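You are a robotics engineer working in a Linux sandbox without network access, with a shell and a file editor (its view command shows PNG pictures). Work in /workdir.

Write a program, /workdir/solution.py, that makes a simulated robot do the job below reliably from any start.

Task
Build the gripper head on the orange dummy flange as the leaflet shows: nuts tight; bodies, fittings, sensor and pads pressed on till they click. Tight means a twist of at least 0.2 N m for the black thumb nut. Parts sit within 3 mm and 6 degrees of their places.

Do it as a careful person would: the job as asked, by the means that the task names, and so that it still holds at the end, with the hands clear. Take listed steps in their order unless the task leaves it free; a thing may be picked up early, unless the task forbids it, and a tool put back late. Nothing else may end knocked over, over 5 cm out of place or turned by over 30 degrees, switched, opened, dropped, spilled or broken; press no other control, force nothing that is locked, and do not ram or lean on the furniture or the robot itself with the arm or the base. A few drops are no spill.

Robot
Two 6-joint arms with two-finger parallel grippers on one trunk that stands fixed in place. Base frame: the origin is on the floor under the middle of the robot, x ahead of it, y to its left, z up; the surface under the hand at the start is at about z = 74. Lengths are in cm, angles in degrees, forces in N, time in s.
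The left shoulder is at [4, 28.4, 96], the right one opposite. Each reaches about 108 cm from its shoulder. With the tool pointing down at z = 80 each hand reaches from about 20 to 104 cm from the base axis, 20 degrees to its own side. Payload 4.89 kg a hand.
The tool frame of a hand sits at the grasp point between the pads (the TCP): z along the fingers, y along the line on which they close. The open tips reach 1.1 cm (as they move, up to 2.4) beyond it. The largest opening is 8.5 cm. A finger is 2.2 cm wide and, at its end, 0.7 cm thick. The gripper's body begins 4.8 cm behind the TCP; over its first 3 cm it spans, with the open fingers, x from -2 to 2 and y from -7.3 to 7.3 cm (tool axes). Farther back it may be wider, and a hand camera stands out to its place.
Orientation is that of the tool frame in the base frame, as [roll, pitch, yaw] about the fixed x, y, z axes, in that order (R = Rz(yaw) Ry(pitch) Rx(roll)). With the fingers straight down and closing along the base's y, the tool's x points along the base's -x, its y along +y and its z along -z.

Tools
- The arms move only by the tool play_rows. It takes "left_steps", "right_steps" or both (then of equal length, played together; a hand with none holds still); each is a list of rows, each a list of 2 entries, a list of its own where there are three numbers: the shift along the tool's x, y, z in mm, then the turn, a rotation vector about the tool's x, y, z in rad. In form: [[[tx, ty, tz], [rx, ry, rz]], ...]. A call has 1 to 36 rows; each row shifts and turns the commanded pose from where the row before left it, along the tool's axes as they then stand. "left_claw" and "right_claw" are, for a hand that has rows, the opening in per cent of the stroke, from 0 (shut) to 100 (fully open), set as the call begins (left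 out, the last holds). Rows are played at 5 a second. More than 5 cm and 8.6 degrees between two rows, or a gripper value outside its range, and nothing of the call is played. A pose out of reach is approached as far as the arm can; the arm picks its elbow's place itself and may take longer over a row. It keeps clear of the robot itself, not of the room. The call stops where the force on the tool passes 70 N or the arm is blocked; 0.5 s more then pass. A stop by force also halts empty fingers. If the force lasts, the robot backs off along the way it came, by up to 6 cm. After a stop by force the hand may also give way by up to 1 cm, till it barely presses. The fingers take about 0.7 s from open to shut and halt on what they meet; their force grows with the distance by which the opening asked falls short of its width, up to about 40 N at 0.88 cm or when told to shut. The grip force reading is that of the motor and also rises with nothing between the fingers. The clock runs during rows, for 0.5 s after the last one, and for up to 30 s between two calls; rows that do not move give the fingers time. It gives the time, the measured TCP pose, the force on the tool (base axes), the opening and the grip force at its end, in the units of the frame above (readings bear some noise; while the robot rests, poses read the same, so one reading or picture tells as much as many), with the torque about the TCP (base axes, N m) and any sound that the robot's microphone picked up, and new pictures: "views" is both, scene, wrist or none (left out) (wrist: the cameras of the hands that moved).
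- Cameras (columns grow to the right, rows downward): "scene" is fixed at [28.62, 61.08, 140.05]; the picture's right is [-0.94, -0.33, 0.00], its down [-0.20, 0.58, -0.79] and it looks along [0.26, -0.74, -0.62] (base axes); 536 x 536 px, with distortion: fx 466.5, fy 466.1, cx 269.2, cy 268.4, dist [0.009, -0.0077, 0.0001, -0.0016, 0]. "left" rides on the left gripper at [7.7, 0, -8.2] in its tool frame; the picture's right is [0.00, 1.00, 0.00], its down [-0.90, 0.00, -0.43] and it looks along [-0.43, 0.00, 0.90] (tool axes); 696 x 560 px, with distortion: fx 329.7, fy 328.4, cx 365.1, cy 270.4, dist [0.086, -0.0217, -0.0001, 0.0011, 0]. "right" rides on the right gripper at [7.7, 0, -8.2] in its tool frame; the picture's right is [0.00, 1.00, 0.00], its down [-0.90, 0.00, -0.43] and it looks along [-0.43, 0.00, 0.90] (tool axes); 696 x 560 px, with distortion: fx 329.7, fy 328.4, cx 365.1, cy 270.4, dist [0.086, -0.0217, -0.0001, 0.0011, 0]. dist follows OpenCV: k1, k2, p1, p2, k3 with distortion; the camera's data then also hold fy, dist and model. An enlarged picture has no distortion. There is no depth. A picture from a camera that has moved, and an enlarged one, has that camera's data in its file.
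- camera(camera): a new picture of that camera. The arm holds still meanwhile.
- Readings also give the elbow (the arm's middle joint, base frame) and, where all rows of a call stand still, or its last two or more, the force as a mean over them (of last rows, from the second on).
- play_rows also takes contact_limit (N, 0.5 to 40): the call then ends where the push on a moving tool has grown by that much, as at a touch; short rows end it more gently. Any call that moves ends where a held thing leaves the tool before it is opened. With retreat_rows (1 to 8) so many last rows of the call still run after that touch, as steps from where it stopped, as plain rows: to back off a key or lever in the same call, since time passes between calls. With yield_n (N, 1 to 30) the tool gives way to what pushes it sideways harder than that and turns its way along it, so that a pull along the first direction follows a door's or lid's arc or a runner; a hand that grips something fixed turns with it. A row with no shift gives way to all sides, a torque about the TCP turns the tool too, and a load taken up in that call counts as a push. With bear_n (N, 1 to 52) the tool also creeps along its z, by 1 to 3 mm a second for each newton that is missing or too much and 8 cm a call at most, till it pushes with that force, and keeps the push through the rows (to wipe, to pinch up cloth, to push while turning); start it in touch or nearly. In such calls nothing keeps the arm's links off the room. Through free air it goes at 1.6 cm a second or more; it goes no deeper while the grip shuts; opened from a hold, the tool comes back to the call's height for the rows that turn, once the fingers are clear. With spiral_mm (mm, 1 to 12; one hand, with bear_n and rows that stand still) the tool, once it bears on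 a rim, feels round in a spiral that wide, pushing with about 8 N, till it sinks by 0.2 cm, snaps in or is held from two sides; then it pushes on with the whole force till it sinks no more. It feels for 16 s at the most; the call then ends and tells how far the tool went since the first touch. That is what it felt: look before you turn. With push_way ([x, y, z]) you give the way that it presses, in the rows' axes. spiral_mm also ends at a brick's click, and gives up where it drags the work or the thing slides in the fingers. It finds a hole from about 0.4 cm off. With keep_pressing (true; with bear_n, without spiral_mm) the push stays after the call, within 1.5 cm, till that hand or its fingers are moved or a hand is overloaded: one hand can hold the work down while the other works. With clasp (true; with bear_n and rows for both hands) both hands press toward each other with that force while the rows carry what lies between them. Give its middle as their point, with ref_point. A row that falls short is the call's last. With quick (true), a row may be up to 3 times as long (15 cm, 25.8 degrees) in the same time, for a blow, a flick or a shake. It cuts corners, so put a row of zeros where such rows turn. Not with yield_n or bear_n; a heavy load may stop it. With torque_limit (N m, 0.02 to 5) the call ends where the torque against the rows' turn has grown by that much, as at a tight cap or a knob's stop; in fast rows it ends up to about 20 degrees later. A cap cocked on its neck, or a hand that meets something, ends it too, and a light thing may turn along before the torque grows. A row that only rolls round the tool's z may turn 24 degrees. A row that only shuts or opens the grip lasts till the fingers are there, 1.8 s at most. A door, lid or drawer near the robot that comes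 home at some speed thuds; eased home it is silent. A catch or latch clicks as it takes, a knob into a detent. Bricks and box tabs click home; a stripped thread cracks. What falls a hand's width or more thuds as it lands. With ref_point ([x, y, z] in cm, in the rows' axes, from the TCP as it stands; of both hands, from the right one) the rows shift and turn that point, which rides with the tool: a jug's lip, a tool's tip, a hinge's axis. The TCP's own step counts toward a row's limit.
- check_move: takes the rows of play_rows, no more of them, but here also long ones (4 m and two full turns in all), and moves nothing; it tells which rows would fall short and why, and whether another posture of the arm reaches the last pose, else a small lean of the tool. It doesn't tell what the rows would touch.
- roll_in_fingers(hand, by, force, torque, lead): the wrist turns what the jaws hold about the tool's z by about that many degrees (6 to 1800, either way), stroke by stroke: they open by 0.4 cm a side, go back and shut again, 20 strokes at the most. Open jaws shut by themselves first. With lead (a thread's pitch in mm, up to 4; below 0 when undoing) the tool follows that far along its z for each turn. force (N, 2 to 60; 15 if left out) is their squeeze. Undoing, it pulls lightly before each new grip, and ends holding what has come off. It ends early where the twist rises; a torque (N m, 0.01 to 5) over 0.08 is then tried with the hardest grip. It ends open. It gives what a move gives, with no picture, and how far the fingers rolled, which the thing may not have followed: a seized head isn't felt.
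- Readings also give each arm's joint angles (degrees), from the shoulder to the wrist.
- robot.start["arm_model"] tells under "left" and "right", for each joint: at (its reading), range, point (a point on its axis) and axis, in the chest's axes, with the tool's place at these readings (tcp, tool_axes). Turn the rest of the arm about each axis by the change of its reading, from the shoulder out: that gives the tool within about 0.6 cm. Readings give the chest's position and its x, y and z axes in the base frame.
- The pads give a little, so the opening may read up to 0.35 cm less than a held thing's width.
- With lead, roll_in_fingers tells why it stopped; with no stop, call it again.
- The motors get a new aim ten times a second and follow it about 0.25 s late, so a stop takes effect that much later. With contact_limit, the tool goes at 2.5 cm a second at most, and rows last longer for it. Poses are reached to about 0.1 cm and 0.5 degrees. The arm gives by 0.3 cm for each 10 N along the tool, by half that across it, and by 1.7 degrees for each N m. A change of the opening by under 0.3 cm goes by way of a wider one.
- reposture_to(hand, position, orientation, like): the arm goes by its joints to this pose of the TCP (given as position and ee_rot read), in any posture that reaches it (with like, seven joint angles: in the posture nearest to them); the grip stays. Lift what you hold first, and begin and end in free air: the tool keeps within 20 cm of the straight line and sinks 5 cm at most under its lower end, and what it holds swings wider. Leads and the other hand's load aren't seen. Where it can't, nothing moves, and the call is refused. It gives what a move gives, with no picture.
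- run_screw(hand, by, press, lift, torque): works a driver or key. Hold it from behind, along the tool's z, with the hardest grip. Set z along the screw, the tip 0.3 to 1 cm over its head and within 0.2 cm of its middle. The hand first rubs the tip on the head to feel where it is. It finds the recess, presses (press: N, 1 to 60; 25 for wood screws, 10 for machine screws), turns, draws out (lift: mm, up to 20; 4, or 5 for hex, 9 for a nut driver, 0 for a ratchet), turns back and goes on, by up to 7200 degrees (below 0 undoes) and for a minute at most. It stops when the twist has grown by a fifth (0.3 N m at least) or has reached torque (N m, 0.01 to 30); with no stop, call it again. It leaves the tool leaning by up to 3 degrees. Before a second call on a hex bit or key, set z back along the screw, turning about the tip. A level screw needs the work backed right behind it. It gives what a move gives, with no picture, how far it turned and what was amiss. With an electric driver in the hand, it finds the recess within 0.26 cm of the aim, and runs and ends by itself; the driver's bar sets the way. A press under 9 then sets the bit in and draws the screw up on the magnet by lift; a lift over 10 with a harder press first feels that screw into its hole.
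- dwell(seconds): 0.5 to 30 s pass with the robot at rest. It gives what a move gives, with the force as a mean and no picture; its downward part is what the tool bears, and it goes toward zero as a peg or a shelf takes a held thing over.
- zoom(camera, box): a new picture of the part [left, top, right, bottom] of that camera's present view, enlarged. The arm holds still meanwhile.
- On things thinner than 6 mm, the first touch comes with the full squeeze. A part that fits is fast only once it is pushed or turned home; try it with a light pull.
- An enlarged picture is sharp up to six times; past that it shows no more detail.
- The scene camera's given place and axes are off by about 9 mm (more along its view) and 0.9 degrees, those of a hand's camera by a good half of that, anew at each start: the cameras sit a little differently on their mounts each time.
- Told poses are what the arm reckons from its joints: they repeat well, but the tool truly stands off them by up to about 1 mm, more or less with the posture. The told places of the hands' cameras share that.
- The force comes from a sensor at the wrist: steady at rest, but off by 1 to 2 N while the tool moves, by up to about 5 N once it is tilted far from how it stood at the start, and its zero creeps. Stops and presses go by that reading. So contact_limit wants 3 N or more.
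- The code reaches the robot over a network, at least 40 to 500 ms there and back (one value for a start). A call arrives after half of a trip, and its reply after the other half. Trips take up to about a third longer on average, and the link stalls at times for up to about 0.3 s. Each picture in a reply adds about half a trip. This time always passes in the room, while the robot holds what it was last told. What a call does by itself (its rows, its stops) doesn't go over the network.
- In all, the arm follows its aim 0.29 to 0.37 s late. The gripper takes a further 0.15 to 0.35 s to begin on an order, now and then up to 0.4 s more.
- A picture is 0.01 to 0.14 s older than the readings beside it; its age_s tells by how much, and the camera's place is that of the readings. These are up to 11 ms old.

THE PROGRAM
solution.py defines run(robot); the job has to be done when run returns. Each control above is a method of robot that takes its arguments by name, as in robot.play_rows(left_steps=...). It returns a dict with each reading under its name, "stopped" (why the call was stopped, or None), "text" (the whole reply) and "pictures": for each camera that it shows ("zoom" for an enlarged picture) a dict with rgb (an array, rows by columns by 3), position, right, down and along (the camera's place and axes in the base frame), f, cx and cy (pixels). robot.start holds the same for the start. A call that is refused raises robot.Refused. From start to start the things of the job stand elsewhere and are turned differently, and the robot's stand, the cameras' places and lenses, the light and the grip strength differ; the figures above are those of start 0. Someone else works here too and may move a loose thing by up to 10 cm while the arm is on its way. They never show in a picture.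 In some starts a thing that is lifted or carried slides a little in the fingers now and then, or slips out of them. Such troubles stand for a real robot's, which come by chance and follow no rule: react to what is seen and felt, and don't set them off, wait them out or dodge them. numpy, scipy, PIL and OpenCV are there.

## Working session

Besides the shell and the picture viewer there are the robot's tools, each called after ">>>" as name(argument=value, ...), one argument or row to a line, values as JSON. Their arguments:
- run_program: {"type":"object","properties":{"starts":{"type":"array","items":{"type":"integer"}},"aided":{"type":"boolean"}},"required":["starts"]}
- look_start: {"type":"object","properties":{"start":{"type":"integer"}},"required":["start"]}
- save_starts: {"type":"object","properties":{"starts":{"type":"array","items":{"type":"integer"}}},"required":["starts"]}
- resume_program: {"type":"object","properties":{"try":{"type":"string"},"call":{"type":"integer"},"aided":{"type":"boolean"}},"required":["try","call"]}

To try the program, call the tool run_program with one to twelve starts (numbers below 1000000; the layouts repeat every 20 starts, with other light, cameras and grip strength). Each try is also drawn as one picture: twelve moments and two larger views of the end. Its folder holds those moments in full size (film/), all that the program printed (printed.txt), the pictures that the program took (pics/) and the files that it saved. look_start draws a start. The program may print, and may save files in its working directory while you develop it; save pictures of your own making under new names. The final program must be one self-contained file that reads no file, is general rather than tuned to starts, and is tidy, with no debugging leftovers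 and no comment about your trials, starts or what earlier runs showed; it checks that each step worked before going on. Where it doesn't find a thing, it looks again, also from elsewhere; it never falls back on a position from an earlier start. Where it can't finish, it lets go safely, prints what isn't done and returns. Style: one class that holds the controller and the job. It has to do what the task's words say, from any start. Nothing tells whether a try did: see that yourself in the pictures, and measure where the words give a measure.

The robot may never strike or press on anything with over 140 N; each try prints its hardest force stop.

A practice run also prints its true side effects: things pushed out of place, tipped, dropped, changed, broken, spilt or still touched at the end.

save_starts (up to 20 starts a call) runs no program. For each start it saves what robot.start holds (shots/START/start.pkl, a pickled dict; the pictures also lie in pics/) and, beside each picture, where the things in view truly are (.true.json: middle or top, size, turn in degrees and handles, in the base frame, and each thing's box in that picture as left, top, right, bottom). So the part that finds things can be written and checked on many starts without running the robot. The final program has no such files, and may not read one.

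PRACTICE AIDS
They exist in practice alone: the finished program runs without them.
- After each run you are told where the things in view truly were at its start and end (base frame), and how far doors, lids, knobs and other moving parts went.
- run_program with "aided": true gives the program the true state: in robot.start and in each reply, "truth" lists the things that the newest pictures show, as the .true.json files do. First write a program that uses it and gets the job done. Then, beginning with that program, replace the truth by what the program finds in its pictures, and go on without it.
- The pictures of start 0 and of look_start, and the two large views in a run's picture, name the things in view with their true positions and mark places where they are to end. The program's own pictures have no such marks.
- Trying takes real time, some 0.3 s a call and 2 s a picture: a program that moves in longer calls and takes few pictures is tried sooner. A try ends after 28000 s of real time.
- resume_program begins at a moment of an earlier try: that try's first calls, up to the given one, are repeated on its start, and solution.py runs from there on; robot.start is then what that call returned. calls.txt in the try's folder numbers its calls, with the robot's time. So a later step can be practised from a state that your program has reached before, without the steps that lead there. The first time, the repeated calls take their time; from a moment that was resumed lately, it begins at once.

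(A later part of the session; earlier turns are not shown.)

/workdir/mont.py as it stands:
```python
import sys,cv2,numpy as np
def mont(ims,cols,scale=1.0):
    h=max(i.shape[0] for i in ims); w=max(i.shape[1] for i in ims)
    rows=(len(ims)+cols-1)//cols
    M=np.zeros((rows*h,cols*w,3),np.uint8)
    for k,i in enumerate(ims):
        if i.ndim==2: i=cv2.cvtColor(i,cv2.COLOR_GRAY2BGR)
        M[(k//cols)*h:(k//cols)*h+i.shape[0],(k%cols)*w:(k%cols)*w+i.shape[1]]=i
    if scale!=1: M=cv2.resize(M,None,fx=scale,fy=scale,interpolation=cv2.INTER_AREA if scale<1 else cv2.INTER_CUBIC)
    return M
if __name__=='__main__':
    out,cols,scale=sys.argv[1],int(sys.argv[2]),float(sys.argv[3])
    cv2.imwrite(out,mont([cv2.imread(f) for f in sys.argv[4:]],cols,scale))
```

>>> run_program(
  starts=[20,41,42,43,44,45,46,47,48,49,50,51],
  aided=true,
)

```text
start 20: the program ran to its end; ended at 986 s after 427 calls; force stops 0; side effects: none; picture: runs/014_start20/film.png
truly, at the start (base frame, cm): brown adapter plate middle [62.3, 13.3, 74.6], turned -90.0 degrees; gripper beam middle [43.6, -7.2, 75.3], turned 70.0 degrees; steel jaw middle [49.9, -42.2, 76.5], turned -103.0 degrees; steel jaw middle [42.7, -31.4, 76.5], turned -115.0 degrees; steel jaw middle [54.8, -18.3, 76.5], turned -74.0 degrees; steel jaw middle [47.7, -30.4, 76.5], turned 169.0 degrees; black thumb nut middle [39.7, 19.2, 74.9], turned 64.0 degrees; black gripper body middle [49.6, 17.4, 75.7], turned -6.0 degrees; blue air fitting middle [84.5, -43.5, 75.9], turned -142.0 degrees; orange finger pad middle [69.3, -9.0, 75.3], turned 48.0 degrees; orange finger pad middle [52.1, -24.6, 75.3], turned 15.0 degrees; black thumb nut middle [55.1, 3.6, 74.9], turned 54.0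 degrees; black gripper body middle [77.7, 14.6, 75.5], turned -171.0 degrees; blue air fitting middle [77.5, -40.2, 75.9], turned 85.0 degrees; orange finger pad middle [46.8, -49.3, 75.3], turned 66.0 degrees; orange finger pad middle [70.7, -40.4, 75.3], turned 41.0 degrees
truly, at the end (base frame, cm): brown adapter plate middle [62.0, -12.1, 79.2], turned -90.0 degrees; gripper beam middle [62.1, -12.0, 80.7], turned 90.0 degrees; steel jaw middle [60.4, 0.2, 84.9], turned -90.0 degrees; steel jaw middle [63.7, 0.2, 84.9], turned -89.0 degrees; steel jaw middle [60.5, -24.2, 84.9], turned -90.0 degrees; steel jaw middle [63.6, -24.2, 84.9], turned -90.0 degrees; black thumb nut middle [62.0, -9.2, 81.7], turned 25.0 degrees; black gripper body middle [62.1, -24.2, 82.5], turned -90.0 degrees; blue air fitting middle [62.1, -4.6, 81.9], turned -63.0 degrees; orange finger pad middle [63.7, 0.2, 86.5], turned 91.0 degrees; orange finger pad middle [60.5, -24.2, 86.5], turned 90.0 degrees; black thumb nut middle [62.0, -14.8, 81.7], turned 34.0 degrees; black gripper body middle [62.1, 0.2, 82.5], turned -90.0 degrees; blue air fitting middle [62.1, -19.4, 81.9], turned 88.0 degrees; orange finger pad middle [60.4, 0.2, 86.5], turned 90.0 degrees; orange finger pad middle [63.6, -24.2, 86.5], turned 90.0 degrees
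49 plate the fingers did not close on the part
219 body the part slipped out of the fingers
321 jaw the part slipped out of the fingers
350 jaw the part slipped out of the fingers
mounted 17 cpu 64

start 41: the program ran to its end; ended at 834 s after 376 calls; force stops 0; side effects: none; picture: runs/014_start41/film.png
truly, at the start (base frame, cm): brown adapter plate middle [69.6, 15.7, 74.6], turned -89.0 degrees; gripper beam middle [56.1, -12.1, 75.3], turned -91.0 degrees; steel jaw middle [53.6, -40.5, 76.5], turned 26.0 degrees; steel jaw middle [62.7, -48.9, 76.5], turned -45.0 degrees; steel jaw middle [52.3, -30.8, 76.5], turned -124.0 degrees; steel jaw middle [61.9, -17.7, 76.5], turned 77.0 degrees; black thumb nut middle [61.9, 9.4, 74.9], turned 151.0 degrees; black gripper body middle [51.8, 13.0, 75.7], turned 164.0 degrees; blue air fitting middle [51.8, -46.6, 76.1], turned 34.0 degrees; orange finger pad middle [64.6, -1.7, 75.3], turned 100.0 degrees; orange finger pad middle [66.6, -6.5, 75.3], turned -110.0 degrees; black thumb nut middle [58.5, 20.6, 74.9], turned -117.0 degrees; black gripper body middle [48.9, -6.7, 75.7], turned -158.0 degrees; blue air fitting middle [52.9, -54.5, 75.9], turned -53.0 degrees; orange finger pad middle [63.4, -29.4, 75.3], turned 63.0 degrees; orange finger pad middle [46.3, -37.7, 75.2], turned 1.0 degrees
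truly, at the end (base frame, cm): brown adapter plate middle [72.1, -12.0, 79.2], turned -90.0 degrees; gripper beam middle [72.0, -12.0, 80.7], turned -90.0 degrees; steel jaw middle [70.4, 0.2, 84.9], turned 90.0 degrees; steel jaw middle [73.5, -24.2, 84.9], turned 90.0 degrees; black thumb nut middle [72.0, -14.8, 81.7], turned 115.0 degrees; black gripper body middle [72.0, -24.2, 82.5], turned 90.0 degrees; blue air fitting middle [72.0, -19.4, 81.9], turned 119.0 degrees; orange finger pad middle [70.4, -24.1, 86.5], turned 90.0 degrees; orange finger pad middle [70.4, 0.2, 86.5], turned -90.0 degrees; black thumb nut middle [72.0, -9.2, 81.7], turned -167.0 degrees; black gripper body middle [72.0, 0.2, 82.5], turned -90.0 degrees; blue air fitting middle [72.0, -4.6, 81.9], turned 74.0 degrees; orange finger pad middle [73.7, 0.2, 86.5], turned 90.0 degrees; yellow sensor middle [72.0, -12.0, 83.1], turned 90.0 degrees; leaflet middle [93.4, -19.0, 87.3], turned -90.0 degrees; grey tester middle [80.0, 43.5, 93.0], turned -90.0 degrees
mounted 17 cpu 60

start 42: the program ran to its end; ended at 737 s after 362 calls; force stops 0; side effects: gh jaw0 is still touched; picture: runs/014_start42/film.png
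truly, at the start (base frame, cm): brown adapter plate middle [68.2, 10.2, 74.4], turned 169.0 degrees; gripper beam middle [27.1, -5.8, 75.3], turned -94.0 degrees; steel jaw middle [35.1, -21.5, 76.5], turned 171.0 degrees; steel jaw middle [55.2, -43.7, 76.5], turned 17.0 degrees; steel jaw middle [42.3, -50.7, 76.5], turned -87.0 degrees; steel jaw middle [54.7, -32.7, 76.5], turned 44.0 degrees; black thumb nut middle [40.5, -13.2, 74.9], turned 46.0 degrees; black gripper body middle [58.2, 12.1, 75.7], turned -132.0 degrees; blue air fitting middle [26.3, -30.7, 76.1], turned -147.0 degrees; orange finger pad middle [53.8, -50.4, 75.3], turned 47.0 degrees; orange finger pad middle [32.9, -25.8, 75.3], turned -83.0 degrees; black thumb nut middle [54.8, -7.2, 74.9], turned -127.0 degrees; black gripper body middle [35.3, 2.2, 75.7], turned -45.0 degrees; blue air fitting middle [33.2, -11.6, 76.1], turned -171.0 degrees; orange finger pad middle [29.6, -36.4, 75.3], turned 161.0 degrees; orange finger pad middle [38.0, -27.4, 75.3], turned -13.0 degrees
truly, at the end (base frame, cm): brown adapter plate middle [47.0, -12.0, 79.2], turned -90.0 degrees; gripper beam middle [47.0, -12.1, 80.7], turned -90.0 degrees; steel jaw middle [45.6, -24.2, 85.1], turned -90.0 degrees; steel jaw middle [55.2, -43.7, 76.5], turned 17.0 degrees; steel jaw middle [42.3, -50.7, 76.5], turned -87.0 degrees; steel jaw middle [48.6, -24.3, 84.9], turned 90.0 degrees; black thumb nut middle [47.0, -9.2, 81.7], turned 42.0 degrees; black gripper body middle [47.1, 0.1, 82.5], turned -90.0 degrees; blue air fitting middle [47.1, -4.7, 81.9], turned -147.0 degrees; orange finger pad middle [53.8, -50.4, 75.3], turned 47.0 degrees; orange finger pad middle [32.9, -25.8, 75.3], turned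 -83.0 degrees; black thumb nut middle [47.0, -14.8, 81.7], turned -148.0 degrees; black gripper body middle [47.0, -24.3, 82.5], turned -90.0 degrees; blue air fitting middle [47.0, -19.5, 81.9], turned -152.0 degrees; orange finger pad middle [29.6, -36.4, 75.3], turned 161.0 degrees; orange finger pad middle [38.0, -27.4, 75.3], turned -13.0 degrees
194 body the part slipped out of the fingers
286 jaw the part slipped out of the fingers
301 jaw the part slipped out of the fingers
362 jaw the part does not go in
ABORT
mounted 10 cpu 56

start 43: the program ran to its end; ended at 72 s after 42 calls; force stops 0; side effects: none; picture: runs/014_start43/film.png
truly, at the start (base frame, cm): brown adapter plate middle [88.5, 14.3, 74.4], turned -41.0 degrees; gripper beam middle [55.5, -11.6, 75.3], turned -82.0 degrees; steel jaw middle [46.9, -31.0, 76.5], turned -6.0 degrees; steel jaw middle [75.8, -20.7, 76.5], turned -57.0 degrees; steel jaw middle [74.0, -28.2, 76.5], turned 113.0 degrees; steel jaw middle [74.9, -36.1, 76.5], turned -75.0 degrees; black thumb nut middle [63.4, 10.6, 74.9], turned 140.0 degrees; black gripper body middle [49.8, 11.8, 75.7], turned -156.0 degrees; blue air fitting middle [45.8, -22.5, 76.1], turned -61.0 degrees; orange finger pad middle [51.5, -43.7, 75.3], turned 55.0 degrees; orange finger pad middle [74.0, -47.3, 75.3], turned 14.0 degrees; black thumb nut middle [69.3, 16.4, 74.9], turned 19.0 degrees; black gripper body middle [52.6, 32.8, 75.5], turned 38.0 degrees; blue air fitting middle [60.7, -52.8, 76.1], turned 67.0 degrees; orange finger pad middle [66.6, -33.8, 75.3], turned -48.0 degrees; orange finger pad middle [42.3, -32.8, 75.3], turned -48.0 degrees
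truly, at the end (base frame, cm): brown adapter plate middle [88.5, 14.3, 74.4], turned -41.0 degrees; gripper beam middle [55.5, -11.6, 75.3], turned -82.0 degrees; steel jaw middle [46.9, -31.0, 76.5], turned -6.0 degrees; steel jaw middle [75.8, -20.7, 76.5], turned -57.0 degrees; steel jaw middle [74.0, -28.2, 76.5], turned 113.0 degrees; steel jaw middle [74.9, -36.1, 76.5], turned -75.0 degrees; black thumb nut middle [63.4, 10.6, 74.9], turned 140.0 degrees; black gripper body middle [49.8, 11.8, 75.7], turned -156.0 degrees; blue air fitting middle [45.8, -22.5, 76.1], turned -61.0 degrees; orange finger pad middle [51.5, -43.7, 75.3], turned 55.0 degrees; orange finger pad middle [74.0, -47.3, 75.3], turned 14.0 degrees; black thumb nut middle [69.3, 16.4, 74.9], turned 19.0 degrees; black gripper body middle [52.6, 32.8, 75.5], turned 38.0 degrees; blue air fitting middle [60.7, -52.8, 76.1], turned 67.0 degrees; orange finger pad middle [66.6, -33.8, 75.3], turned -48.0 degrees; orange finger pad middle [42.3, -32.8, 75.3], turned -48.0 degrees
42 plate no such part is found that can be gripped
ABORT
mounted 0 cpu 20

start 44: the program ran to its end; ended at 993 s after 411 calls; force stops 0; side effects: none; picture: runs/014_start44/film.png
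truly, at the start (base frame, cm): brown adapter plate middle [68.6, 2.9, 74.6], turned 66.0 degrees; gripper beam middle [56.8, -29.5, 75.3], turned -99.0 degrees; steel jaw middle [46.0, -29.0, 76.5], turned -150.0 degrees; steel jaw middle [55.9, -60.6, 76.5], turned -76.0 degrees; steel jaw middle [45.7, -46.4, 76.5], turned -78.0 degrees; steel jaw middle [66.3, -46.6, 76.5], turned 158.0 degrees; black thumb nut middle [58.1, -10.5, 74.9], turned -44.0 degrees; black gripper body middle [46.5, -4.1, 75.7], turned 30.0 degrees; blue air fitting middle [73.8, -13.2, 76.1], turned 128.0 degrees; orange finger pad middle [48.7, -57.5, 75.3], turned 53.0 degrees; orange finger pad middle [45.7, -53.3, 75.3], turned -2.0 degrees; black thumb nut middle [54.5, 9.8, 74.9], turned -18.0 degrees; black gripper body middle [58.3, 2.8, 75.7], turned 64.0 degrees; blue air fitting middle [76.0, -22.5, 76.1], turned -173.0 degrees; orange finger pad middle [54.0, -54.6, 75.3], turned 163.0 degrees; orange finger pad middle [47.7, -41.6, 75.3], turned 164.0 degrees
truly, at the end (base frame, cm): brown adapter plate middle [67.0, -22.1, 79.2], turned 90.0 degrees; gripper beam middle [67.0, -22.1, 80.7], turned -90.0 degrees; steel jaw middle [65.5, -34.3, 84.9], turned 90.0 degrees; steel jaw middle [65.3, -9.9, 84.9], turned 91.0 degrees; steel jaw middle [68.5, -9.9, 84.9], turned 90.0 degrees; steel jaw middle [68.7, -34.2, 84.9], turned 91.0 degrees; black thumb nut middle [67.0, -24.8, 81.7], turned -82.0 degrees; black gripper body middle [67.0, -9.9, 82.5], turned 90.0 degrees; blue air fitting middle [67.0, -14.7, 81.9], turned 179.0 degrees; orange finger pad middle [68.7, -34.2, 86.5], turned 90.0 degrees; orange finger pad middle [65.5, -34.3, 86.5], turned 91.0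 degrees; black thumb nut middle [67.0, -19.2, 81.7], turned -55.0 degrees; black gripper body middle [67.1, -34.3, 82.5], turned 90.0 degrees; blue air fitting middle [67.1, -29.5, 81.9], turned 135.0 degrees; orange finger pad middle [68.5, -9.9, 86.5], turned -90.0 degrees; orange finger pad middle [65.3, -9.9, 86.5], turned -89.0 degrees
61 beam the fingers met something
212 body the part slipped out of the fingers
306 jaw the part slipped out of the fingers
mounted 17 cpu 64

start 45: the program ran to its end; ended at 884 s after 425 calls; force stops 0; side effects: none; picture: runs/014_start45/film.png
truly, at the start (base frame, cm): brown adapter plate middle [57.6, 10.2, 74.6], turned 121.0 degrees; gripper beam middle [57.7, -13.9, 75.3], turned -83.0 degrees; steel jaw middle [50.5, -27.5, 76.5], turned -29.0 degrees; steel jaw middle [69.1, -43.9, 76.5], turned -37.0 degrees; steel jaw middle [63.7, -53.1, 76.5], turned 156.0 degrees; steel jaw middle [58.2, -42.9, 76.5], turned 140.0 degrees; black thumb nut middle [72.4, 15.6, 74.9], turned 13.0 degrees; black gripper body middle [78.2, 7.4, 75.7], turned -60.0 degrees; blue air fitting middle [59.6, -38.4, 76.1], turned 52.0 degrees; orange finger pad middle [78.6, -18.9, 75.3], turned 107.0 degrees; orange finger pad middle [58.5, -50.0, 75.3], turned -73.0 degrees; black thumb nut middle [71.5, 9.4, 74.9], turned 55.0 degrees; black gripper body middle [49.7, -4.5, 75.7], turned 169.0 degrees; blue air fitting middle [65.1, -6.5, 76.1], turned 22.0 degrees; orange finger pad middle [59.8, -33.6, 75.3], turned 54.0 degrees; orange finger pad middle [66.4, -18.0, 75.3], turned 15.0 degrees
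truly, at the end (base frame, cm): brown adapter plate middle [72.1, -12.0, 79.2], turned 90.0 degrees; gripper beam middle [72.0, -12.0, 80.7], turned -90.0 degrees; steel jaw middle [70.4, -24.2, 84.9], turned 90.0 degrees; steel jaw middle [73.7, 0.2, 84.9], turned 90.0 degrees; steel jaw middle [70.4, 0.3, 84.9], turned -90.0 degrees; black thumb nut middle [72.0, -14.8, 81.7], turned -20.0 degrees; black gripper body middle [72.0, -24.2, 82.5], turned -90.0 degrees; blue air fitting middle [72.0, -4.6, 81.9], turned 91.0 degrees; orange finger pad middle [70.4, 0.3, 86.5], turned 90.0 degrees; black thumb nut middle [72.0, -9.2, 81.7], turned 51.0 degrees; black gripper body middle [72.1, 0.2, 82.5], turned 90.0 degrees; blue air fitting middle [72.0, -19.4, 81.9], turned 63.0 degrees; orange finger pad middle [73.5, -24.2, 86.5], turned 90.0 degrees; orange finger pad middle [73.7, 0.2, 86.5], turned 91.0 degrees; yellow sensor middle [72.0, -12.0, 83.1], turned -75.0 degrees; leaflet middle [93.4, -19.0, 87.3], turned -90.0 degrees
296 jaw the part does not go in
mounted 17 cpu 67

start 46: the program ran to its end; ended at 847 s after 379 calls; force stops 0; side effects: none; picture: runs/014_start46/film.png
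truly, at the start (base frame, cm): brown adapter plate middle [70.5, 12.5, 74.6], turned 145.0 degrees; gripper beam middle [48.3, -15.7, 75.3], turned -90.0 degrees; steel jaw middle [43.4, -29.1, 76.5], turned -14.0 degrees; steel jaw middle [39.9, -35.0, 76.5], turned 179.0 degrees; steel jaw middle [69.7, -28.6, 76.5], turned 18.0 degrees; steel jaw middle [77.4, -44.9, 76.3], turned -105.0 degrees; black thumb nut middle [54.1, -10.6, 74.9], turned -41.0 degrees; black gripper body middle [46.9, 9.3, 75.7], turned 16.0 degrees; blue air fitting middle [54.3, -21.4, 76.1], turned 157.0 degrees; orange finger pad middle [44.0, -39.9, 75.3], turned -166.0 degrees; orange finger pad middle [48.3, -40.0, 75.3], turned 119.0 degrees; black thumb nut middle [60.0, 20.1, 74.9], turned -170.0 degrees; black gripper body middle [49.6, 20.3, 75.7], turned 152.0 degrees; blue air fitting middle [41.1, -16.7, 76.1], turned -153.0 degrees; orange finger pad middle [53.8, -26.2, 75.3], turned 50.0 degrees; orange finger pad middle [45.5, -44.6, 75.3], turned 46.0 degrees
truly, at the end (base frame, cm): brown adapter plate middle [62.0, -12.0, 79.2], turned -90.0 degrees; gripper beam middle [62.0, -12.0, 80.7], turned -90.0 degrees; steel jaw middle [63.7, -24.3, 84.9], turned 90.0 degrees; steel jaw middle [63.5, 0.2, 84.9], turned -89.0 degrees; steel jaw middle [60.5, -24.2, 84.9], turned 90.0 degrees; steel jaw middle [60.3, 0.1, 84.9], turned -89.0 degrees; black thumb nut middle [62.0, -9.2, 81.7], turned -58.0 degrees; black gripper body middle [61.9, 0.2, 82.5], turned -89.0 degrees; blue air fitting middle [62.1, -19.4, 81.9], turned -150.0 degrees; orange finger pad middle [63.5, 0.2, 86.5], turned -89.0 degrees; black thumb nut middle [62.0, -14.8, 81.7], turned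 140.0 degrees; black gripper body middle [62.1, -24.2, 82.5], turned 90.0 degrees; blue air fitting middle [62.0, -4.6, 81.9], turned -104.0 degrees; orange finger pad middle [60.3, 0.1, 86.5], turned 91.0 degrees; yellow sensor middle [62.0, -12.0, 83.1], turned 45.0 degrees; leaflet middle [83.5, -16.7, 87.3], turned -89.0 degrees
mounted 17 cpu 60

start 47: the program ran to its end; ended at 959 s after 479 calls; force stops 0; side effects: none; picture: runs/014_start47/film.png
truly, at the start (base frame, cm): brown adapter plate middle [49.5, 15.7, 74.6], turned 54.0 degrees; gripper beam middle [58.7, -17.0, 75.3], turned 98.0 degrees; steel jaw middle [80.6, -42.8, 76.5], turned -135.0 degrees; steel jaw middle [58.9, -39.6, 76.5], turned 33.0 degrees; steel jaw middle [79.8, -11.0, 76.5], turned -49.0 degrees; steel jaw middle [54.5, -43.1, 76.5], turned -55.0 degrees; black thumb nut middle [65.9, -6.0, 74.9], turned 156.0 degrees; black gripper body middle [55.9, 5.7, 75.7], turned 36.0 degrees; blue air fitting middle [68.8, -34.4, 76.1], turned -31.0 degrees; orange finger pad middle [51.0, -12.3, 75.3], turned -163.0 degrees; orange finger pad middle [54.6, -35.1, 75.3], turned 47.0 degrees; black thumb nut middle [70.6, 1.2, 74.9], turned -48.0 degrees; black gripper body middle [71.7, 7.6, 75.7], turned -116.0 degrees; blue air fitting middle [59.8, -53.4, 76.1], turned -101.0 degrees; orange finger pad middle [54.4, -54.1, 75.3], turned 48.0 degrees; orange finger pad middle [72.1, -56.0, 75.3], turned -4.0 degrees
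truly, at the end (base frame, cm): brown adapter plate middle [72.0, -16.9, 79.2], turned -90.0 degrees; gripper beam middle [72.0, -16.9, 80.7], turned 90.0 degrees; steel jaw middle [70.4, -4.7, 84.9], turned -90.0 degrees; steel jaw middle [73.6, -4.8, 84.9], turned 90.0 degrees; black thumb nut middle [72.0, -19.8, 81.7], turned 136.0 degrees; black gripper body middle [72.0, -4.7, 82.5], turned 90.0 degrees; blue air fitting middle [72.0, -24.3, 81.9], turned -24.0 degrees; orange finger pad middle [70.4, -29.2, 86.5], turned 91.0 degrees; black thumb nut middle [72.0, -14.2, 81.7], turned -145.0 degrees; black gripper body middle [72.0, -29.1, 82.5], turned -89.0 degrees; blue air fitting middle [72.0, -9.5, 81.9], turned -17.0 degrees; orange finger pad middle [73.6, -4.8, 86.5], turned 90.0 degrees; orange finger pad middle [70.4, -4.7, 86.5], turned 90.0 degrees; yellow sensor middle [72.0, -16.9, 83.2], turned -14.0 degrees; leaflet middle [93.5, -24.5, 87.3], turned -90.0 degrees; grey tester middle [80.0, 38.6, 93.0], turned -90.0 degrees
291 sensor the part does not go in
mounted 17 cpu 65

start 48: the program ran to its end; ended at 820 s after 394 calls; force stops 0; side effects: none; picture: runs/014_start48/film.png
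truly, at the start (base frame, cm): brown adapter plate middle [48.9, 16.2, 74.6], turned -11.0 degrees; gripper beam middle [54.5, -15.3, 75.3], turned 89.0 degrees; steel jaw middle [67.0, -33.2, 76.5], turned -175.0 degrees; steel jaw middle [71.7, -55.5, 76.5], turned -55.0 degrees; steel jaw middle [48.4, -58.7, 76.5], turned 98.0 degrees; steel jaw middle [69.2, -29.4, 76.5], turned 23.0 degrees; black thumb nut middle [73.5, 0.3, 74.8], turned -68.0 degrees; black gripper body middle [46.5, 4.3, 75.7], turned 71.0 degrees; blue air fitting middle [51.2, -50.5, 76.1], turned 98.0 degrees; orange finger pad middle [69.1, -21.6, 75.3], turned -143.0 degrees; orange finger pad middle [58.9, -59.8, 75.3], turned 35.0 degrees; black thumb nut middle [58.7, 12.7, 74.9], turned -83.0 degrees; black gripper body middle [64.0, 0.8, 75.7], turned 24.0 degrees; blue air fitting middle [84.4, -55.8, 75.9], turned -63.0 degrees; orange finger pad middle [50.3, -44.0, 75.3], turned 82.0 degrees; orange finger pad middle [59.3, -54.8, 75.3], turned 127.0 degrees
truly, at the end (base frame, cm): brown adapter plate middle [61.9, -22.0, 79.2], turned -90.0 degrees; gripper beam middle [62.0, -22.0, 80.7], turned 90.0 degrees; steel jaw middle [63.6, -9.8, 84.9], turned -90.0 degrees; steel jaw middle [60.4, -9.7, 84.9], turned -92.0 degrees; steel jaw middle [60.4, -34.2, 84.9], turned 90.0 degrees; steel jaw middle [63.6, -34.1, 84.9], turned -90.0 degrees; black thumb nut middle [62.0, -19.2, 81.7], turned -88.0 degrees; black gripper body middle [62.0, -34.2, 82.5], turned 90.0 degrees; blue air fitting middle [62.0, -29.4, 81.9], turned 61.0 degrees; orange finger pad middle [60.4, -34.2, 86.5], turned 90.0 degrees; orange finger pad middle [63.6, -9.8, 86.5], turned 90.0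 degrees; black thumb nut middle [62.0, -24.8, 81.7], turned 156.0 degrees; black gripper body middle [62.1, -9.8, 82.5], turned -91.0 degrees; blue air fitting middle [62.1, -14.6, 81.9], turned 42.0 degrees; orange finger pad middle [63.6, -34.1, 86.5], turned 90.0 degrees; orange finger pad middle [60.4, -9.7, 86.5], turned 89.0 degrees
195 body the fingers did not close on the part
mounted 17 cpu 59

start 49: the program ran to its end; ended at 754 s after 365 calls; force stops 0; side effects: none; picture: runs/014_start49/film.png
truly, at the start (base frame, cm): brown adapter plate middle [54.3, 26.6, 74.6], turned 128.0 degrees; gripper beam middle [56.7, -9.9, 75.3], turned -56.0 degrees; steel jaw middle [91.8, -48.8, 76.3], turned -118.0 degrees; steel jaw middle [60.6, -35.3, 76.5], turned 49.0 degrees; steel jaw middle [51.2, -29.4, 76.5], turned -71.0 degrees; steel jaw middle [79.2, -14.4, 76.5], turned 51.0 degrees; black thumb nut middle [90.0, 9.2, 74.7], turned -34.0 degrees; black gripper body middle [61.8, 10.9, 75.7], turned -137.0 degrees; blue air fitting middle [56.8, -28.7, 76.1], turned 16.0 degrees; orange finger pad middle [48.5, -37.9, 75.3], turned 31.0 degrees; orange finger pad middle [71.8, -51.5, 75.3], turned 58.0 degrees; black thumb nut middle [72.9, 11.5, 74.9], turned 90.0 degrees; black gripper body middle [52.2, 16.4, 75.7], turned 137.0 degrees; blue air fitting middle [80.4, -28.9, 76.1], turned -31.0 degrees; orange finger pad middle [64.0, -27.0, 75.3], turned 4.0 degrees; orange finger pad middle [70.7, -31.4, 75.3], turned -4.0 degrees
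truly, at the end (base frame, cm): brown adapter plate middle [72.0, -12.0, 79.2], turned 90.0 degrees; gripper beam middle [72.1, -12.0, 80.7], turned -90.0 degrees; steel jaw middle [91.8, -48.8, 76.3], turned -118.0 degrees; steel jaw middle [70.5, -24.2, 84.9], turned 90.0 degrees; steel jaw middle [73.7, -24.2, 84.9], turned -89.0 degrees; steel jaw middle [73.7, 0.2, 84.9], turned 90.0 degrees; black thumb nut middle [72.0, -9.2, 81.7], turned -142.0 degrees; black gripper body middle [72.1, 0.2, 82.5], turned -90.0 degrees; blue air fitting middle [72.1, -19.4, 81.9], turned 60.0 degrees; orange finger pad middle [48.5, -37.9, 75.3], turned 31.0 degrees; orange finger pad middle [71.8, -51.5, 75.3], turned 58.0 degrees; black thumb nut middle [72.0, -14.8, 81.7], turned 54.0 degrees; black gripper body middle [72.1, -24.2, 82.5], turned 90.0 degrees; blue air fitting middle [72.1, -4.6, 81.9], turned 32.0 degrees; orange finger pad middle [64.0, -27.0, 75.3], turned 4.0 degrees; orange finger pad middle [70.7, -31.4, 75.3], turned -4.0 degrees
187 body the part slipped out of the fingers
298 sensor the part does not go in
365 jaw no such part is found that can be gripped
ABORT
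mounted 12 cpu 58

start 50: the program ran to its end; ended at 1048 s after 424 calls; force stops 0; side effects: none; picture: runs/014_start50/film.png
truly, at the start (base frame, cm): brown adapter plate middle [69.0, 9.3, 74.6], turned 91.0 degrees; gripper beam middle [54.1, -38.8, 75.3], turned -83.0 degrees; steel jaw middle [63.1, -39.9, 76.5], turned -139.0 degrees; steel jaw middle [84.8, -9.8, 76.5], turned 128.0 degrees; steel jaw middle [84.5, -27.5, 76.5], turned 29.0 degrees; steel jaw middle [67.8, -23.3, 76.5], turned 79.0 degrees; black thumb nut middle [85.1, -3.4, 74.9], turned -51.0 degrees; black gripper body middle [61.9, -2.8, 75.7], turned -163.0 degrees; blue air fitting middle [69.1, -49.0, 76.1], turned -168.0 degrees; orange finger pad middle [65.4, -12.4, 75.3], turned 124.0 degrees; orange finger pad middle [83.7, -45.4, 75.3], turned 108.0 degrees; black thumb nut middle [86.1, 7.0, 74.9], turned 55.0 degrees; black gripper body middle [57.0, 19.6, 75.7], turned 147.0 degrees; blue air fitting middle [64.8, -30.3, 76.1], turned -31.0 degrees; orange finger pad middle [55.0, -11.7, 75.3], turned 15.0 degrees; orange finger pad middle [62.6, -34.3, 75.3], turned -19.0 degrees
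truly, at the end (base frame, cm): brown adapter plate middle [77.0, -12.0, 79.2], turned 90.0 degrees; gripper beam middle [77.1, -11.9, 80.7], turned 90.0 degrees; steel jaw middle [75.5, -24.1, 84.9], turned -90.0 degrees; steel jaw middle [78.6, 0.3, 84.9], turned 90.0 degrees; steel jaw middle [75.5, 0.3, 84.9], turned 90.0 degrees; steel jaw middle [78.6, -24.2, 84.9], turned 90.0 degrees; black thumb nut middle [77.0, -14.8, 81.7], turned -87.0 degrees; black gripper body middle [77.0, 0.3, 82.5], turned -90.0 degrees; blue air fitting middle [77.0, -4.5, 81.9], turned -14.0 degrees; orange finger pad middle [78.6, -24.2, 86.5], turned 90.0 degrees; orange finger pad middle [83.7, -45.4, 75.3], turned 108.0 degrees; black thumb nut middle [77.0, -9.2, 81.7], turned 17.0 degrees; black gripper body middle [77.1, -24.1, 82.5], turned 90.0 degrees; blue air fitting middle [77.1, -19.3, 81.9], turned 31.0 degrees; orange finger pad middle [78.6, 0.3, 86.5], turned 90.0 degrees; orange finger pad middle [75.5, -24.1, 86.5], turned -90.0 degrees
242 sensor the fingers did not close on the part
251 sensor the part is not where it was
402 pad the fingers met something
413 pad the fingers met something
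424 pad the fingers met something
ABORT
mounted 16 cpu 132

start 51: the program ran to its end; ended at 709 s after 326 calls; force stops 0; side effects: none; picture: runs/014_start51/film.png
truly, at the start (base frame, cm): brown adapter plate middle [72.3, 22.5, 74.6], turned -151.0 degrees; gripper beam middle [72.0, -11.4, 75.3], turned -90.0 degrees; steel jaw middle [92.0, -14.9, 76.5], turned -146.0 degrees; steel jaw middle [67.1, -28.7, 76.5], turned 172.0 degrees; steel jaw middle [69.1, -46.5, 76.5], turned -87.0 degrees; steel jaw middle [95.5, -25.0, 76.5], turned 79.0 degrees; black thumb nut middle [66.2, -12.8, 74.9], turned -1.0 degrees; black gripper body middle [78.1, 6.4, 75.7], turned 10.0 degrees; blue air fitting middle [79.2, -22.1, 76.1], turned -9.0 degrees; orange finger pad middle [73.2, -33.4, 75.3], turned -144.0 degrees; orange finger pad middle [85.4, -46.0, 75.3], turned -90.0 degrees; black thumb nut middle [94.4, 17.6, 74.9], turned -4.0 degrees; black gripper body middle [86.9, 10.3, 75.7], turned -142.0 degrees; blue air fitting middle [94.5, -51.1, 76.1], turned 6.0 degrees; orange finger pad middle [76.5, -26.3, 75.3], turned -106.0 degrees; orange finger pad middle [94.8, -34.4, 75.3], turned 145.0 degrees
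truly, at the end (base frame, cm): brown adapter plate middle [87.0, -12.0, 79.2], turned -90.0 degrees; gripper beam middle [87.0, -12.0, 80.7], turned -90.0 degrees; steel jaw middle [92.0, -14.9, 76.5], turned -146.0 degrees; steel jaw middle [88.7, -24.2, 84.9], turned -89.0 degrees; steel jaw middle [85.6, -24.2, 84.9], turned -90.0 degrees; steel jaw middle [88.6, 0.2, 84.9], turned 91.0 degrees; black thumb nut middle [87.0, -14.8, 81.7], turned -18.0 degrees; black gripper body middle [87.1, -24.2, 82.5], turned -89.0 degrees; blue air fitting middle [87.1, -19.4, 81.9], turned 43.0 degrees; orange finger pad middle [73.2, -33.4, 75.3], turned -144.0 degrees; orange finger pad middle [85.4, -46.0, 75.3], turned -90.0 degrees; black thumb nut middle [87.0, -9.2, 81.7], turned -38.0 degrees; black gripper body middle [87.0, 0.2, 82.5], turned -89.0 degrees; blue air fitting middle [87.0, -4.6, 81.9], turned 136.0 degrees; orange finger pad middle [76.5, -26.3, 75.3], turned -106.0 degrees; orange finger pad middle [94.8, -34.4, 75.3], turned 145.0 degrees
326 jaw no such part is found that can be gripped
ABORT
mounted 12 cpu 51
```

```bash
cd /workdir; ls; wc -l src/*.py x_*.py dev.py; ls runs | tail -20
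```

```text
all_find.sh
benches.pk
cal.pk
dev.py
dims.pk
dims.py
dims2.py
ed.py
leaf.pk
lib0.py
mk.sh
mont.py
ortho0.py
pics
runs
shots
solution.py
src
start0
t0.py
t_cal.py
t_find.py
t_flange.py
t_flip.py
t_lying.py
t_plan.py
t_review.py
tri.py
v
vn.py
x_exp.py
x_log.py
x_survey.py
  197 src/10_geometry.py
  215 src/20_models.py
  345 src/30_vision.py
  193 src/40_finder.py
   81 src/45_grips.py
  323 src/50_motion.py
   91 src/60_job.py
  278 src/70_mount.py
    9 x_exp.py
   55 x_log.py
   20 x_survey.py
   59 dev.py
 1866 total
011_start25
012_start20
012_start22
012_start26
012_start30
012_start31
012_start33
013_start25
014_start20
014_start41
014_start42
014_start43
014_start44
014_start45
014_start46
014_start47
014_start48
014_start49
014_start50
014_start51
```

```bash
cd /workdir; cat src/70_mount.py
```

```text
    # ---- taking up and putting down

    def take(self, plan):
        """Measures a part from close by, grips it and lifts it."""
        part = plan.part
        self.use(plan.hand)
        self.failed_grips.append(plan.take)
        if not self.travel(LIFT @ plan.take, plan.opening, settle=2):
            raise Setback("there is no way to the part")
        view = self.look(middle_of(part), part.form.radius + 3)
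        self.forget(part)
        seen = measure([view], part.kind, part.pose, self.things(), 0.6)
        NOTE("take", view, seen, part)
        if not seen.sure:
            raise Setback("the part is not where it was")
        tool = nearest_alike(part.kind, settled(seen), plan.take @ plan.grip) @ inverse(plan.grip)
        self.glide(LIFT @ tool)
        if not self.glide(tool, 0.5, contact_limit=5) and distance(self.tool(), tool) > 0.3:
            raise Setback("the fingers met something")
        self.play([STILL], 0)
        if abs(self.gap() - plan.width + 0.1) > 0.4:
            self.play([STILL], plan.opening)
            raise Setback("the fingers did not close on the part")
        self.load = Record(kind=part.kind, form=part.form, grip=plan.grip, width=plan.width)
        self.glide(LIFT @ tool, 1.0)
        self.check_load()
        self.failed_grips.pop()

    def check_load(self):
        if "left the tool" in (self.reply["stopped"] or ""):
            self.play([STILL] * 2, 0)
        if self.gap() < 0.3:
            self.load = None
            raise Setback("the part slipped out of the fingers")

    def carry(self, goal):
        arrived = self.travel(goal, settle=2)
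        self.check_load()
        if not arrived:
            raise Setback("there is no way to carry the part")

    def aim(self, goal):
        """The tool pose, near the present one, that has the load in the goal's pose."""
        return nearest_alike(goal.kind, goal.pose, self.tool() @ self.load.grip) @ inverse(self.load.grip)

    def sight(self, goal, views):
        """Measures how the load lies in the fingers, and, from this view and the last, where its seat is."""
        load = self.load
        middle, entry = apply(self.tool() @ load.grip, load.form.middle), apply(goal.pose, [0, 0, goal.depth])
        view = self.look((middle + entry) / 2, load.form.radius + 3)
        view.screens = [Record(form=hand_shape(load.width + 0.2), pose=view.tool)]
        held = Record(kind=load.kind, form=load.form, pose=view.tool @ load.grip)
        before = held.pose
        held.pose = fit([view], load.form, held.pose, [0.3, 0.04, 0.08, 0.4, 1.5, 0.7], (0.3, 0.2, 0.12, 0.08, 0.06),
                        self.things(), view.tool @ shift(z=1.5))
        held.match = agreement([view], load.form, held.pose, self.things())
        NOTE("held", view, held, Record(pose=before))
        load.grip = inverse(view.tool) @ held.pose
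        view.screens.append(held)
        views.append(view)
        if goal.host:
            host = goal.host
            expected = self.flanges[self.hand] @ host.place
            others = [thing for thing in self.things(host) if not thing.form is host.form is FLANGE]
            found = Record(kind=host.kind, form=host.form)
            found.pose = fit(views[-2:], host.form, expected, [0.3, 0.3, 0.06, 0.3, 0.3, 2], (0.3, 0.2, 0.12, 0.08, 0.06), others)
            found.match = agreement([view], host.form, found.pose, others)
            NOTE("host", view, found, Record(pose=expected))
            goal.pose = found.pose @ inverse(host.place) @ goal.place

    def hover(self, goal, views):
        """Brings the load just over its goal, looking until it is there."""
        for _ in range(4):
            self.sight(goal, views)
            tool = self.aim(goal)
            above = shift(z=goal.depth + 0.4) @ tool
            if self.room(self.hand, np.array([above, tool]), self.load.width, self.things()).min() < -0.25:
                raise Setback("the part lies badly in the fingers")
            if is_near(self.tool(), above, 0.35, 2):
                break
            self.glide(above, 0.7, settle=1, contact_limit=6)
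            self.check_load()
        return tool

    def lower(self, tool, depth):
        """Lowers the load to a tool pose till it touches, slowly at the rim.  Tells how much higher it stays."""
        heights = np.r_[[depth + 0.35] * 2, np.arange(depth + 0.25, depth - 0.4, -0.08), np.arange(depth - 0.5, -0.6, -0.2)]
        self.follow([shift(z=z) @ tool for z in heights], contact_limit=4)
        self.check_load()
        return self.measured()[2, 3] - tool[2, 3]

    def let_go(self, gap):
        self.play([STILL], gap)
        self.load = None
        self.glide(shift(z=5) @ self.tool(), 1.0, settle=1)

    def set_down(self, plan):
        place = plan.goal
        place.pose = plan.put @ plan.grip
        self.carry(shift(z=2) @ plan.put)
        self.lower(self.hover(place, []), 0)
        self.let_go(plan.release)
        self.search(middle_of(place))

    # ---- putting a part on

    def insert(self, seat):
        """Feels for the seat and presses the load home."""
        views = []
        for along, across in PECKS:
            tool = self.hover(seat, views)
            self.goal = tool
            tool = shift(*(along * np.cross(UP, tool[:3, 1]) + across * tool[:3, 1])) @ tool
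            self.sounds.clear()
            if self.lower(tool, seat.depth) < seat.depth - 0.5 and self.press(seat, tool):
                return
            self.glide(shift(z=seat.depth + 0.45) @ tool, 0.3, settle=1)
            self.check_load()
        raise Setback("the part does not go in")

    def press(self, seat, tool):
        """Presses harder step by step till the load is down and, if it is of that kind, has clicked."""
        for force in (0, 6, 10, 16):
            if force:
                self.glide(shift(z=-1) @ tool, 0.12, contact_limit=force)
                self.check_load()
            if seat.kind in CLICKING:
                if self.sounds.count("snap") > self.sounds.count("pop"):
                    return True
            elif self.measured()[2, 3] - tool[2, 3] < (0.95 if seat.kind == "nut" else 0.25):
                return True
        return False

    def stroke(self, seat, degrees, pace, gap, torque):
        """Grips a nut afresh and turns it on.  Tells whether the twist rose to the torque."""
        def roll(total, step, sink):
            count = int(abs(total) / step) + 1
            return [np.array([0, 0, sink / count, 0, 0, np.radians(total / count)])] * count

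        arm, width = self.arms[self.hand], HOLDS["nut"][0][0]
        tool = tool_pose(apply(seat.pose, [0, 0, 0.45 + tip_reach(width)]), tool_numbers(arm, self.tool())[3])
        self.play([STILL], width + 0.9)
        if not is_near(self.tool(), tool, 0.4, 2):
            self.glide(tool, 0.5, contact_limit=8)
        back = roll(postures(arm, tool[None]).spin[0] - degrees / 2, 23, 0)
        self.play([untwist(inverse(self.tool()) @ tool)] + back)
        self.play([STILL], gap)
        if abs(self.gap() - width) > 0.3:
            raise Setback("the nut is not on its stud")
        return "torque" in self.play(roll(degrees, pace, NUT_LEAD * degrees / 360), torque_limit=torque)

    def tighten(self, seat):
        """Runs a nut down with a light grip, then tightens it with the hardest, well past the twist that is asked."""
        any(self.stroke(seat, 316, 20, 2.1, 0.1) for _ in range(10))
        if not any(self.stroke(seat, 100, 3, 0, 0.24) for _ in range(5)):
            raise Setback("the nut does not get tight")
        self.stroke(seat, 50, 2, 0, 0.36)

    def push_home(self, seat):
        """Presses on a part that stands in its seat with the shut finger tips."""
        top = apply(seat.pose, [0, 0, seat.form.corners[:, 2].max() + tip_reach(0)])
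        tools = np.array([tool_pose(top, heading(seat.pose) + yaw) for yaw in (-90, 0, 180, 90)])
        tool = tools[np.argmax(np.round(self.room(self.hand, tools, 0, self.things(seat)), 1))]
        if not self.travel(shift(z=seat.depth + 3) @ tool, 0, settle=2):
            raise Setback("there is no way to the part")
        self.glide(shift(z=-1.6) @ tool, 0.2, contact_limit=8)

    def make_fast(self, seat):
        """Finishes a part that already stands in its seat, out of the hand."""
        if seat.kind != "nut":
            self.push_home(seat)
        elif self.travel(tool_pose(apply(seat.pose, [0, 0, 7])), 4, settle=2):
            self.tighten(seat)
        self.let_go(self.gap() + 0.8)

    def height_in(self, seat, views, rises=(0,)):
        """How far above its place the views show a part in a seat, or None if they show none there."""
        others, found = self.things(seat), []
        for rise in rises:
            pose = fit(views, seat.form, shift(z=rise) @ seat.pose, [0.06, 0.06, 0.3, 1, 1, 3], (0.3, 0.2, 0.12, 0.08), others)
            match = agreement(views, seat.form, pose, others, 0.1 * (len(views) > 1))
            NOTE("done", views[-1], Record(kind=seat.kind, form=seat.form, pose=pose, match=match), seat)
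            x, y, z = apply(inverse(seat.pose), pose[:3, 3])
            if min(match.edges, match.explained, match.colours + 0.15) > 0.5 and np.hypot(x, y) < 0.3:
                found.append((match.merit, z))
        return max(found)[1] if found else None

    def inspect(self, seat):
        """Looks at a seat from three sides for a part in it.  Gives its height as height_in does."""
        views = self.views_round(middle_of(seat), 24, seat.form.radius + 3)
        return self.height_in(seat, views, np.arange(0, seat.depth - 0.3, 0.4))

    def confirm(self, seat):
        """Counts a part as mounted once it is seen to be down in its seat."""
        height = self.height_in(seat, [self.look(middle_of(seat), seat.form.radius + 3)])
        if height is None or height > SEATED:
            height = self.inspect(seat)
        if height is None or height > SEATED:
            raise Setback("the part does not sit in its place")
        self.mounted.append(seat)

    def mount(self, plan):
        seat = plan.goal
        self.carry(shift(z=seat.depth + 3.6) @ plan.put)
        self.insert(seat)
        if seat.kind == "nut":
            self.load = None
            self.tighten(seat)
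        self.let_go(plan.release)
        self.goal = None
        self.confirm(seat)

    # ---- the whole job

    def free_hand(self):
        """Lifts the working hand clear, and lays what it holds on the mat."""
        self.goal = None
        if not self.load and self.reply[f"{self.hand}_grip_force"] > 2 and self.gap() > 0.3:
            self.play([STILL], self.gap() + 0.8)
        self.glide(shift(z=max(MAT_LEVEL + 11 - self.tool()[2, 3], 4)) @ self.tool(), 1.0)
        load = self.load
        if load:
            grips = Record(tools=inverse(load.grip)[None], widths=np.array([load.width]), costs=np.zeros(1))
            for place in self.free_places(load):
                put = self.rate(self.hand, alike(load.kind, place.pose), grips, self.things(), (0.4, 0.2))
                if self.gap() < 0.3:
                    break
                if np.isfinite(put.costs[0]) and self.travel(shift(z=4) @ put.tools[0]):
                    self.glide(shift(z=-1) @ put.tools[0], 0.2, contact_limit=4)
                    break
            self.let_go(self.gap() + 0.8)

    def recover(self, seat):
        """After a setback: empties the hand, and finds what is missing, be it in the seat."""
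        self.free_hand()
        point = self.tool()[:3, 3]
        if seat.kind in self.missing() and np.linalg.norm(point[:2] - seat.pose[:2, 3]) < 4 and self.inspect(seat) is not None:
            self.make_fast(seat)
            self.confirm(seat)
        else:
            self.search(point)

    def advance(self, seat):
        plan = self.choose(seat)
        PLAN(seat, plan)
        if not plan:
            raise Setback("no such part is found that can be gripped")
        self.take(plan)
        if plan.goal is seat:
            self.mount(plan)
        else:
            self.set_down(plan)

    def build(self, seat):
        """Brings a part to a seat and makes it fast there.  Tells whether that worked."""
        step = self.advance
        for _ in range(ATTEMPTS):
            try:
                step(seat)
                step = self.advance
            except Setback as setback:
                P("!!", setback)
                step = self.recover
            if is_among(seat, self.mounted):
                return True
        return False

    def run(self):
        self.find_bench()
        self.choose_rests()
        self.survey()
        if self.missing():
            self.search(apply(self.bench, [7, 0, 0]))
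        for seat in self.seats:
            if not self.build(seat):
                print("failed at", seat.kind)
                break
```

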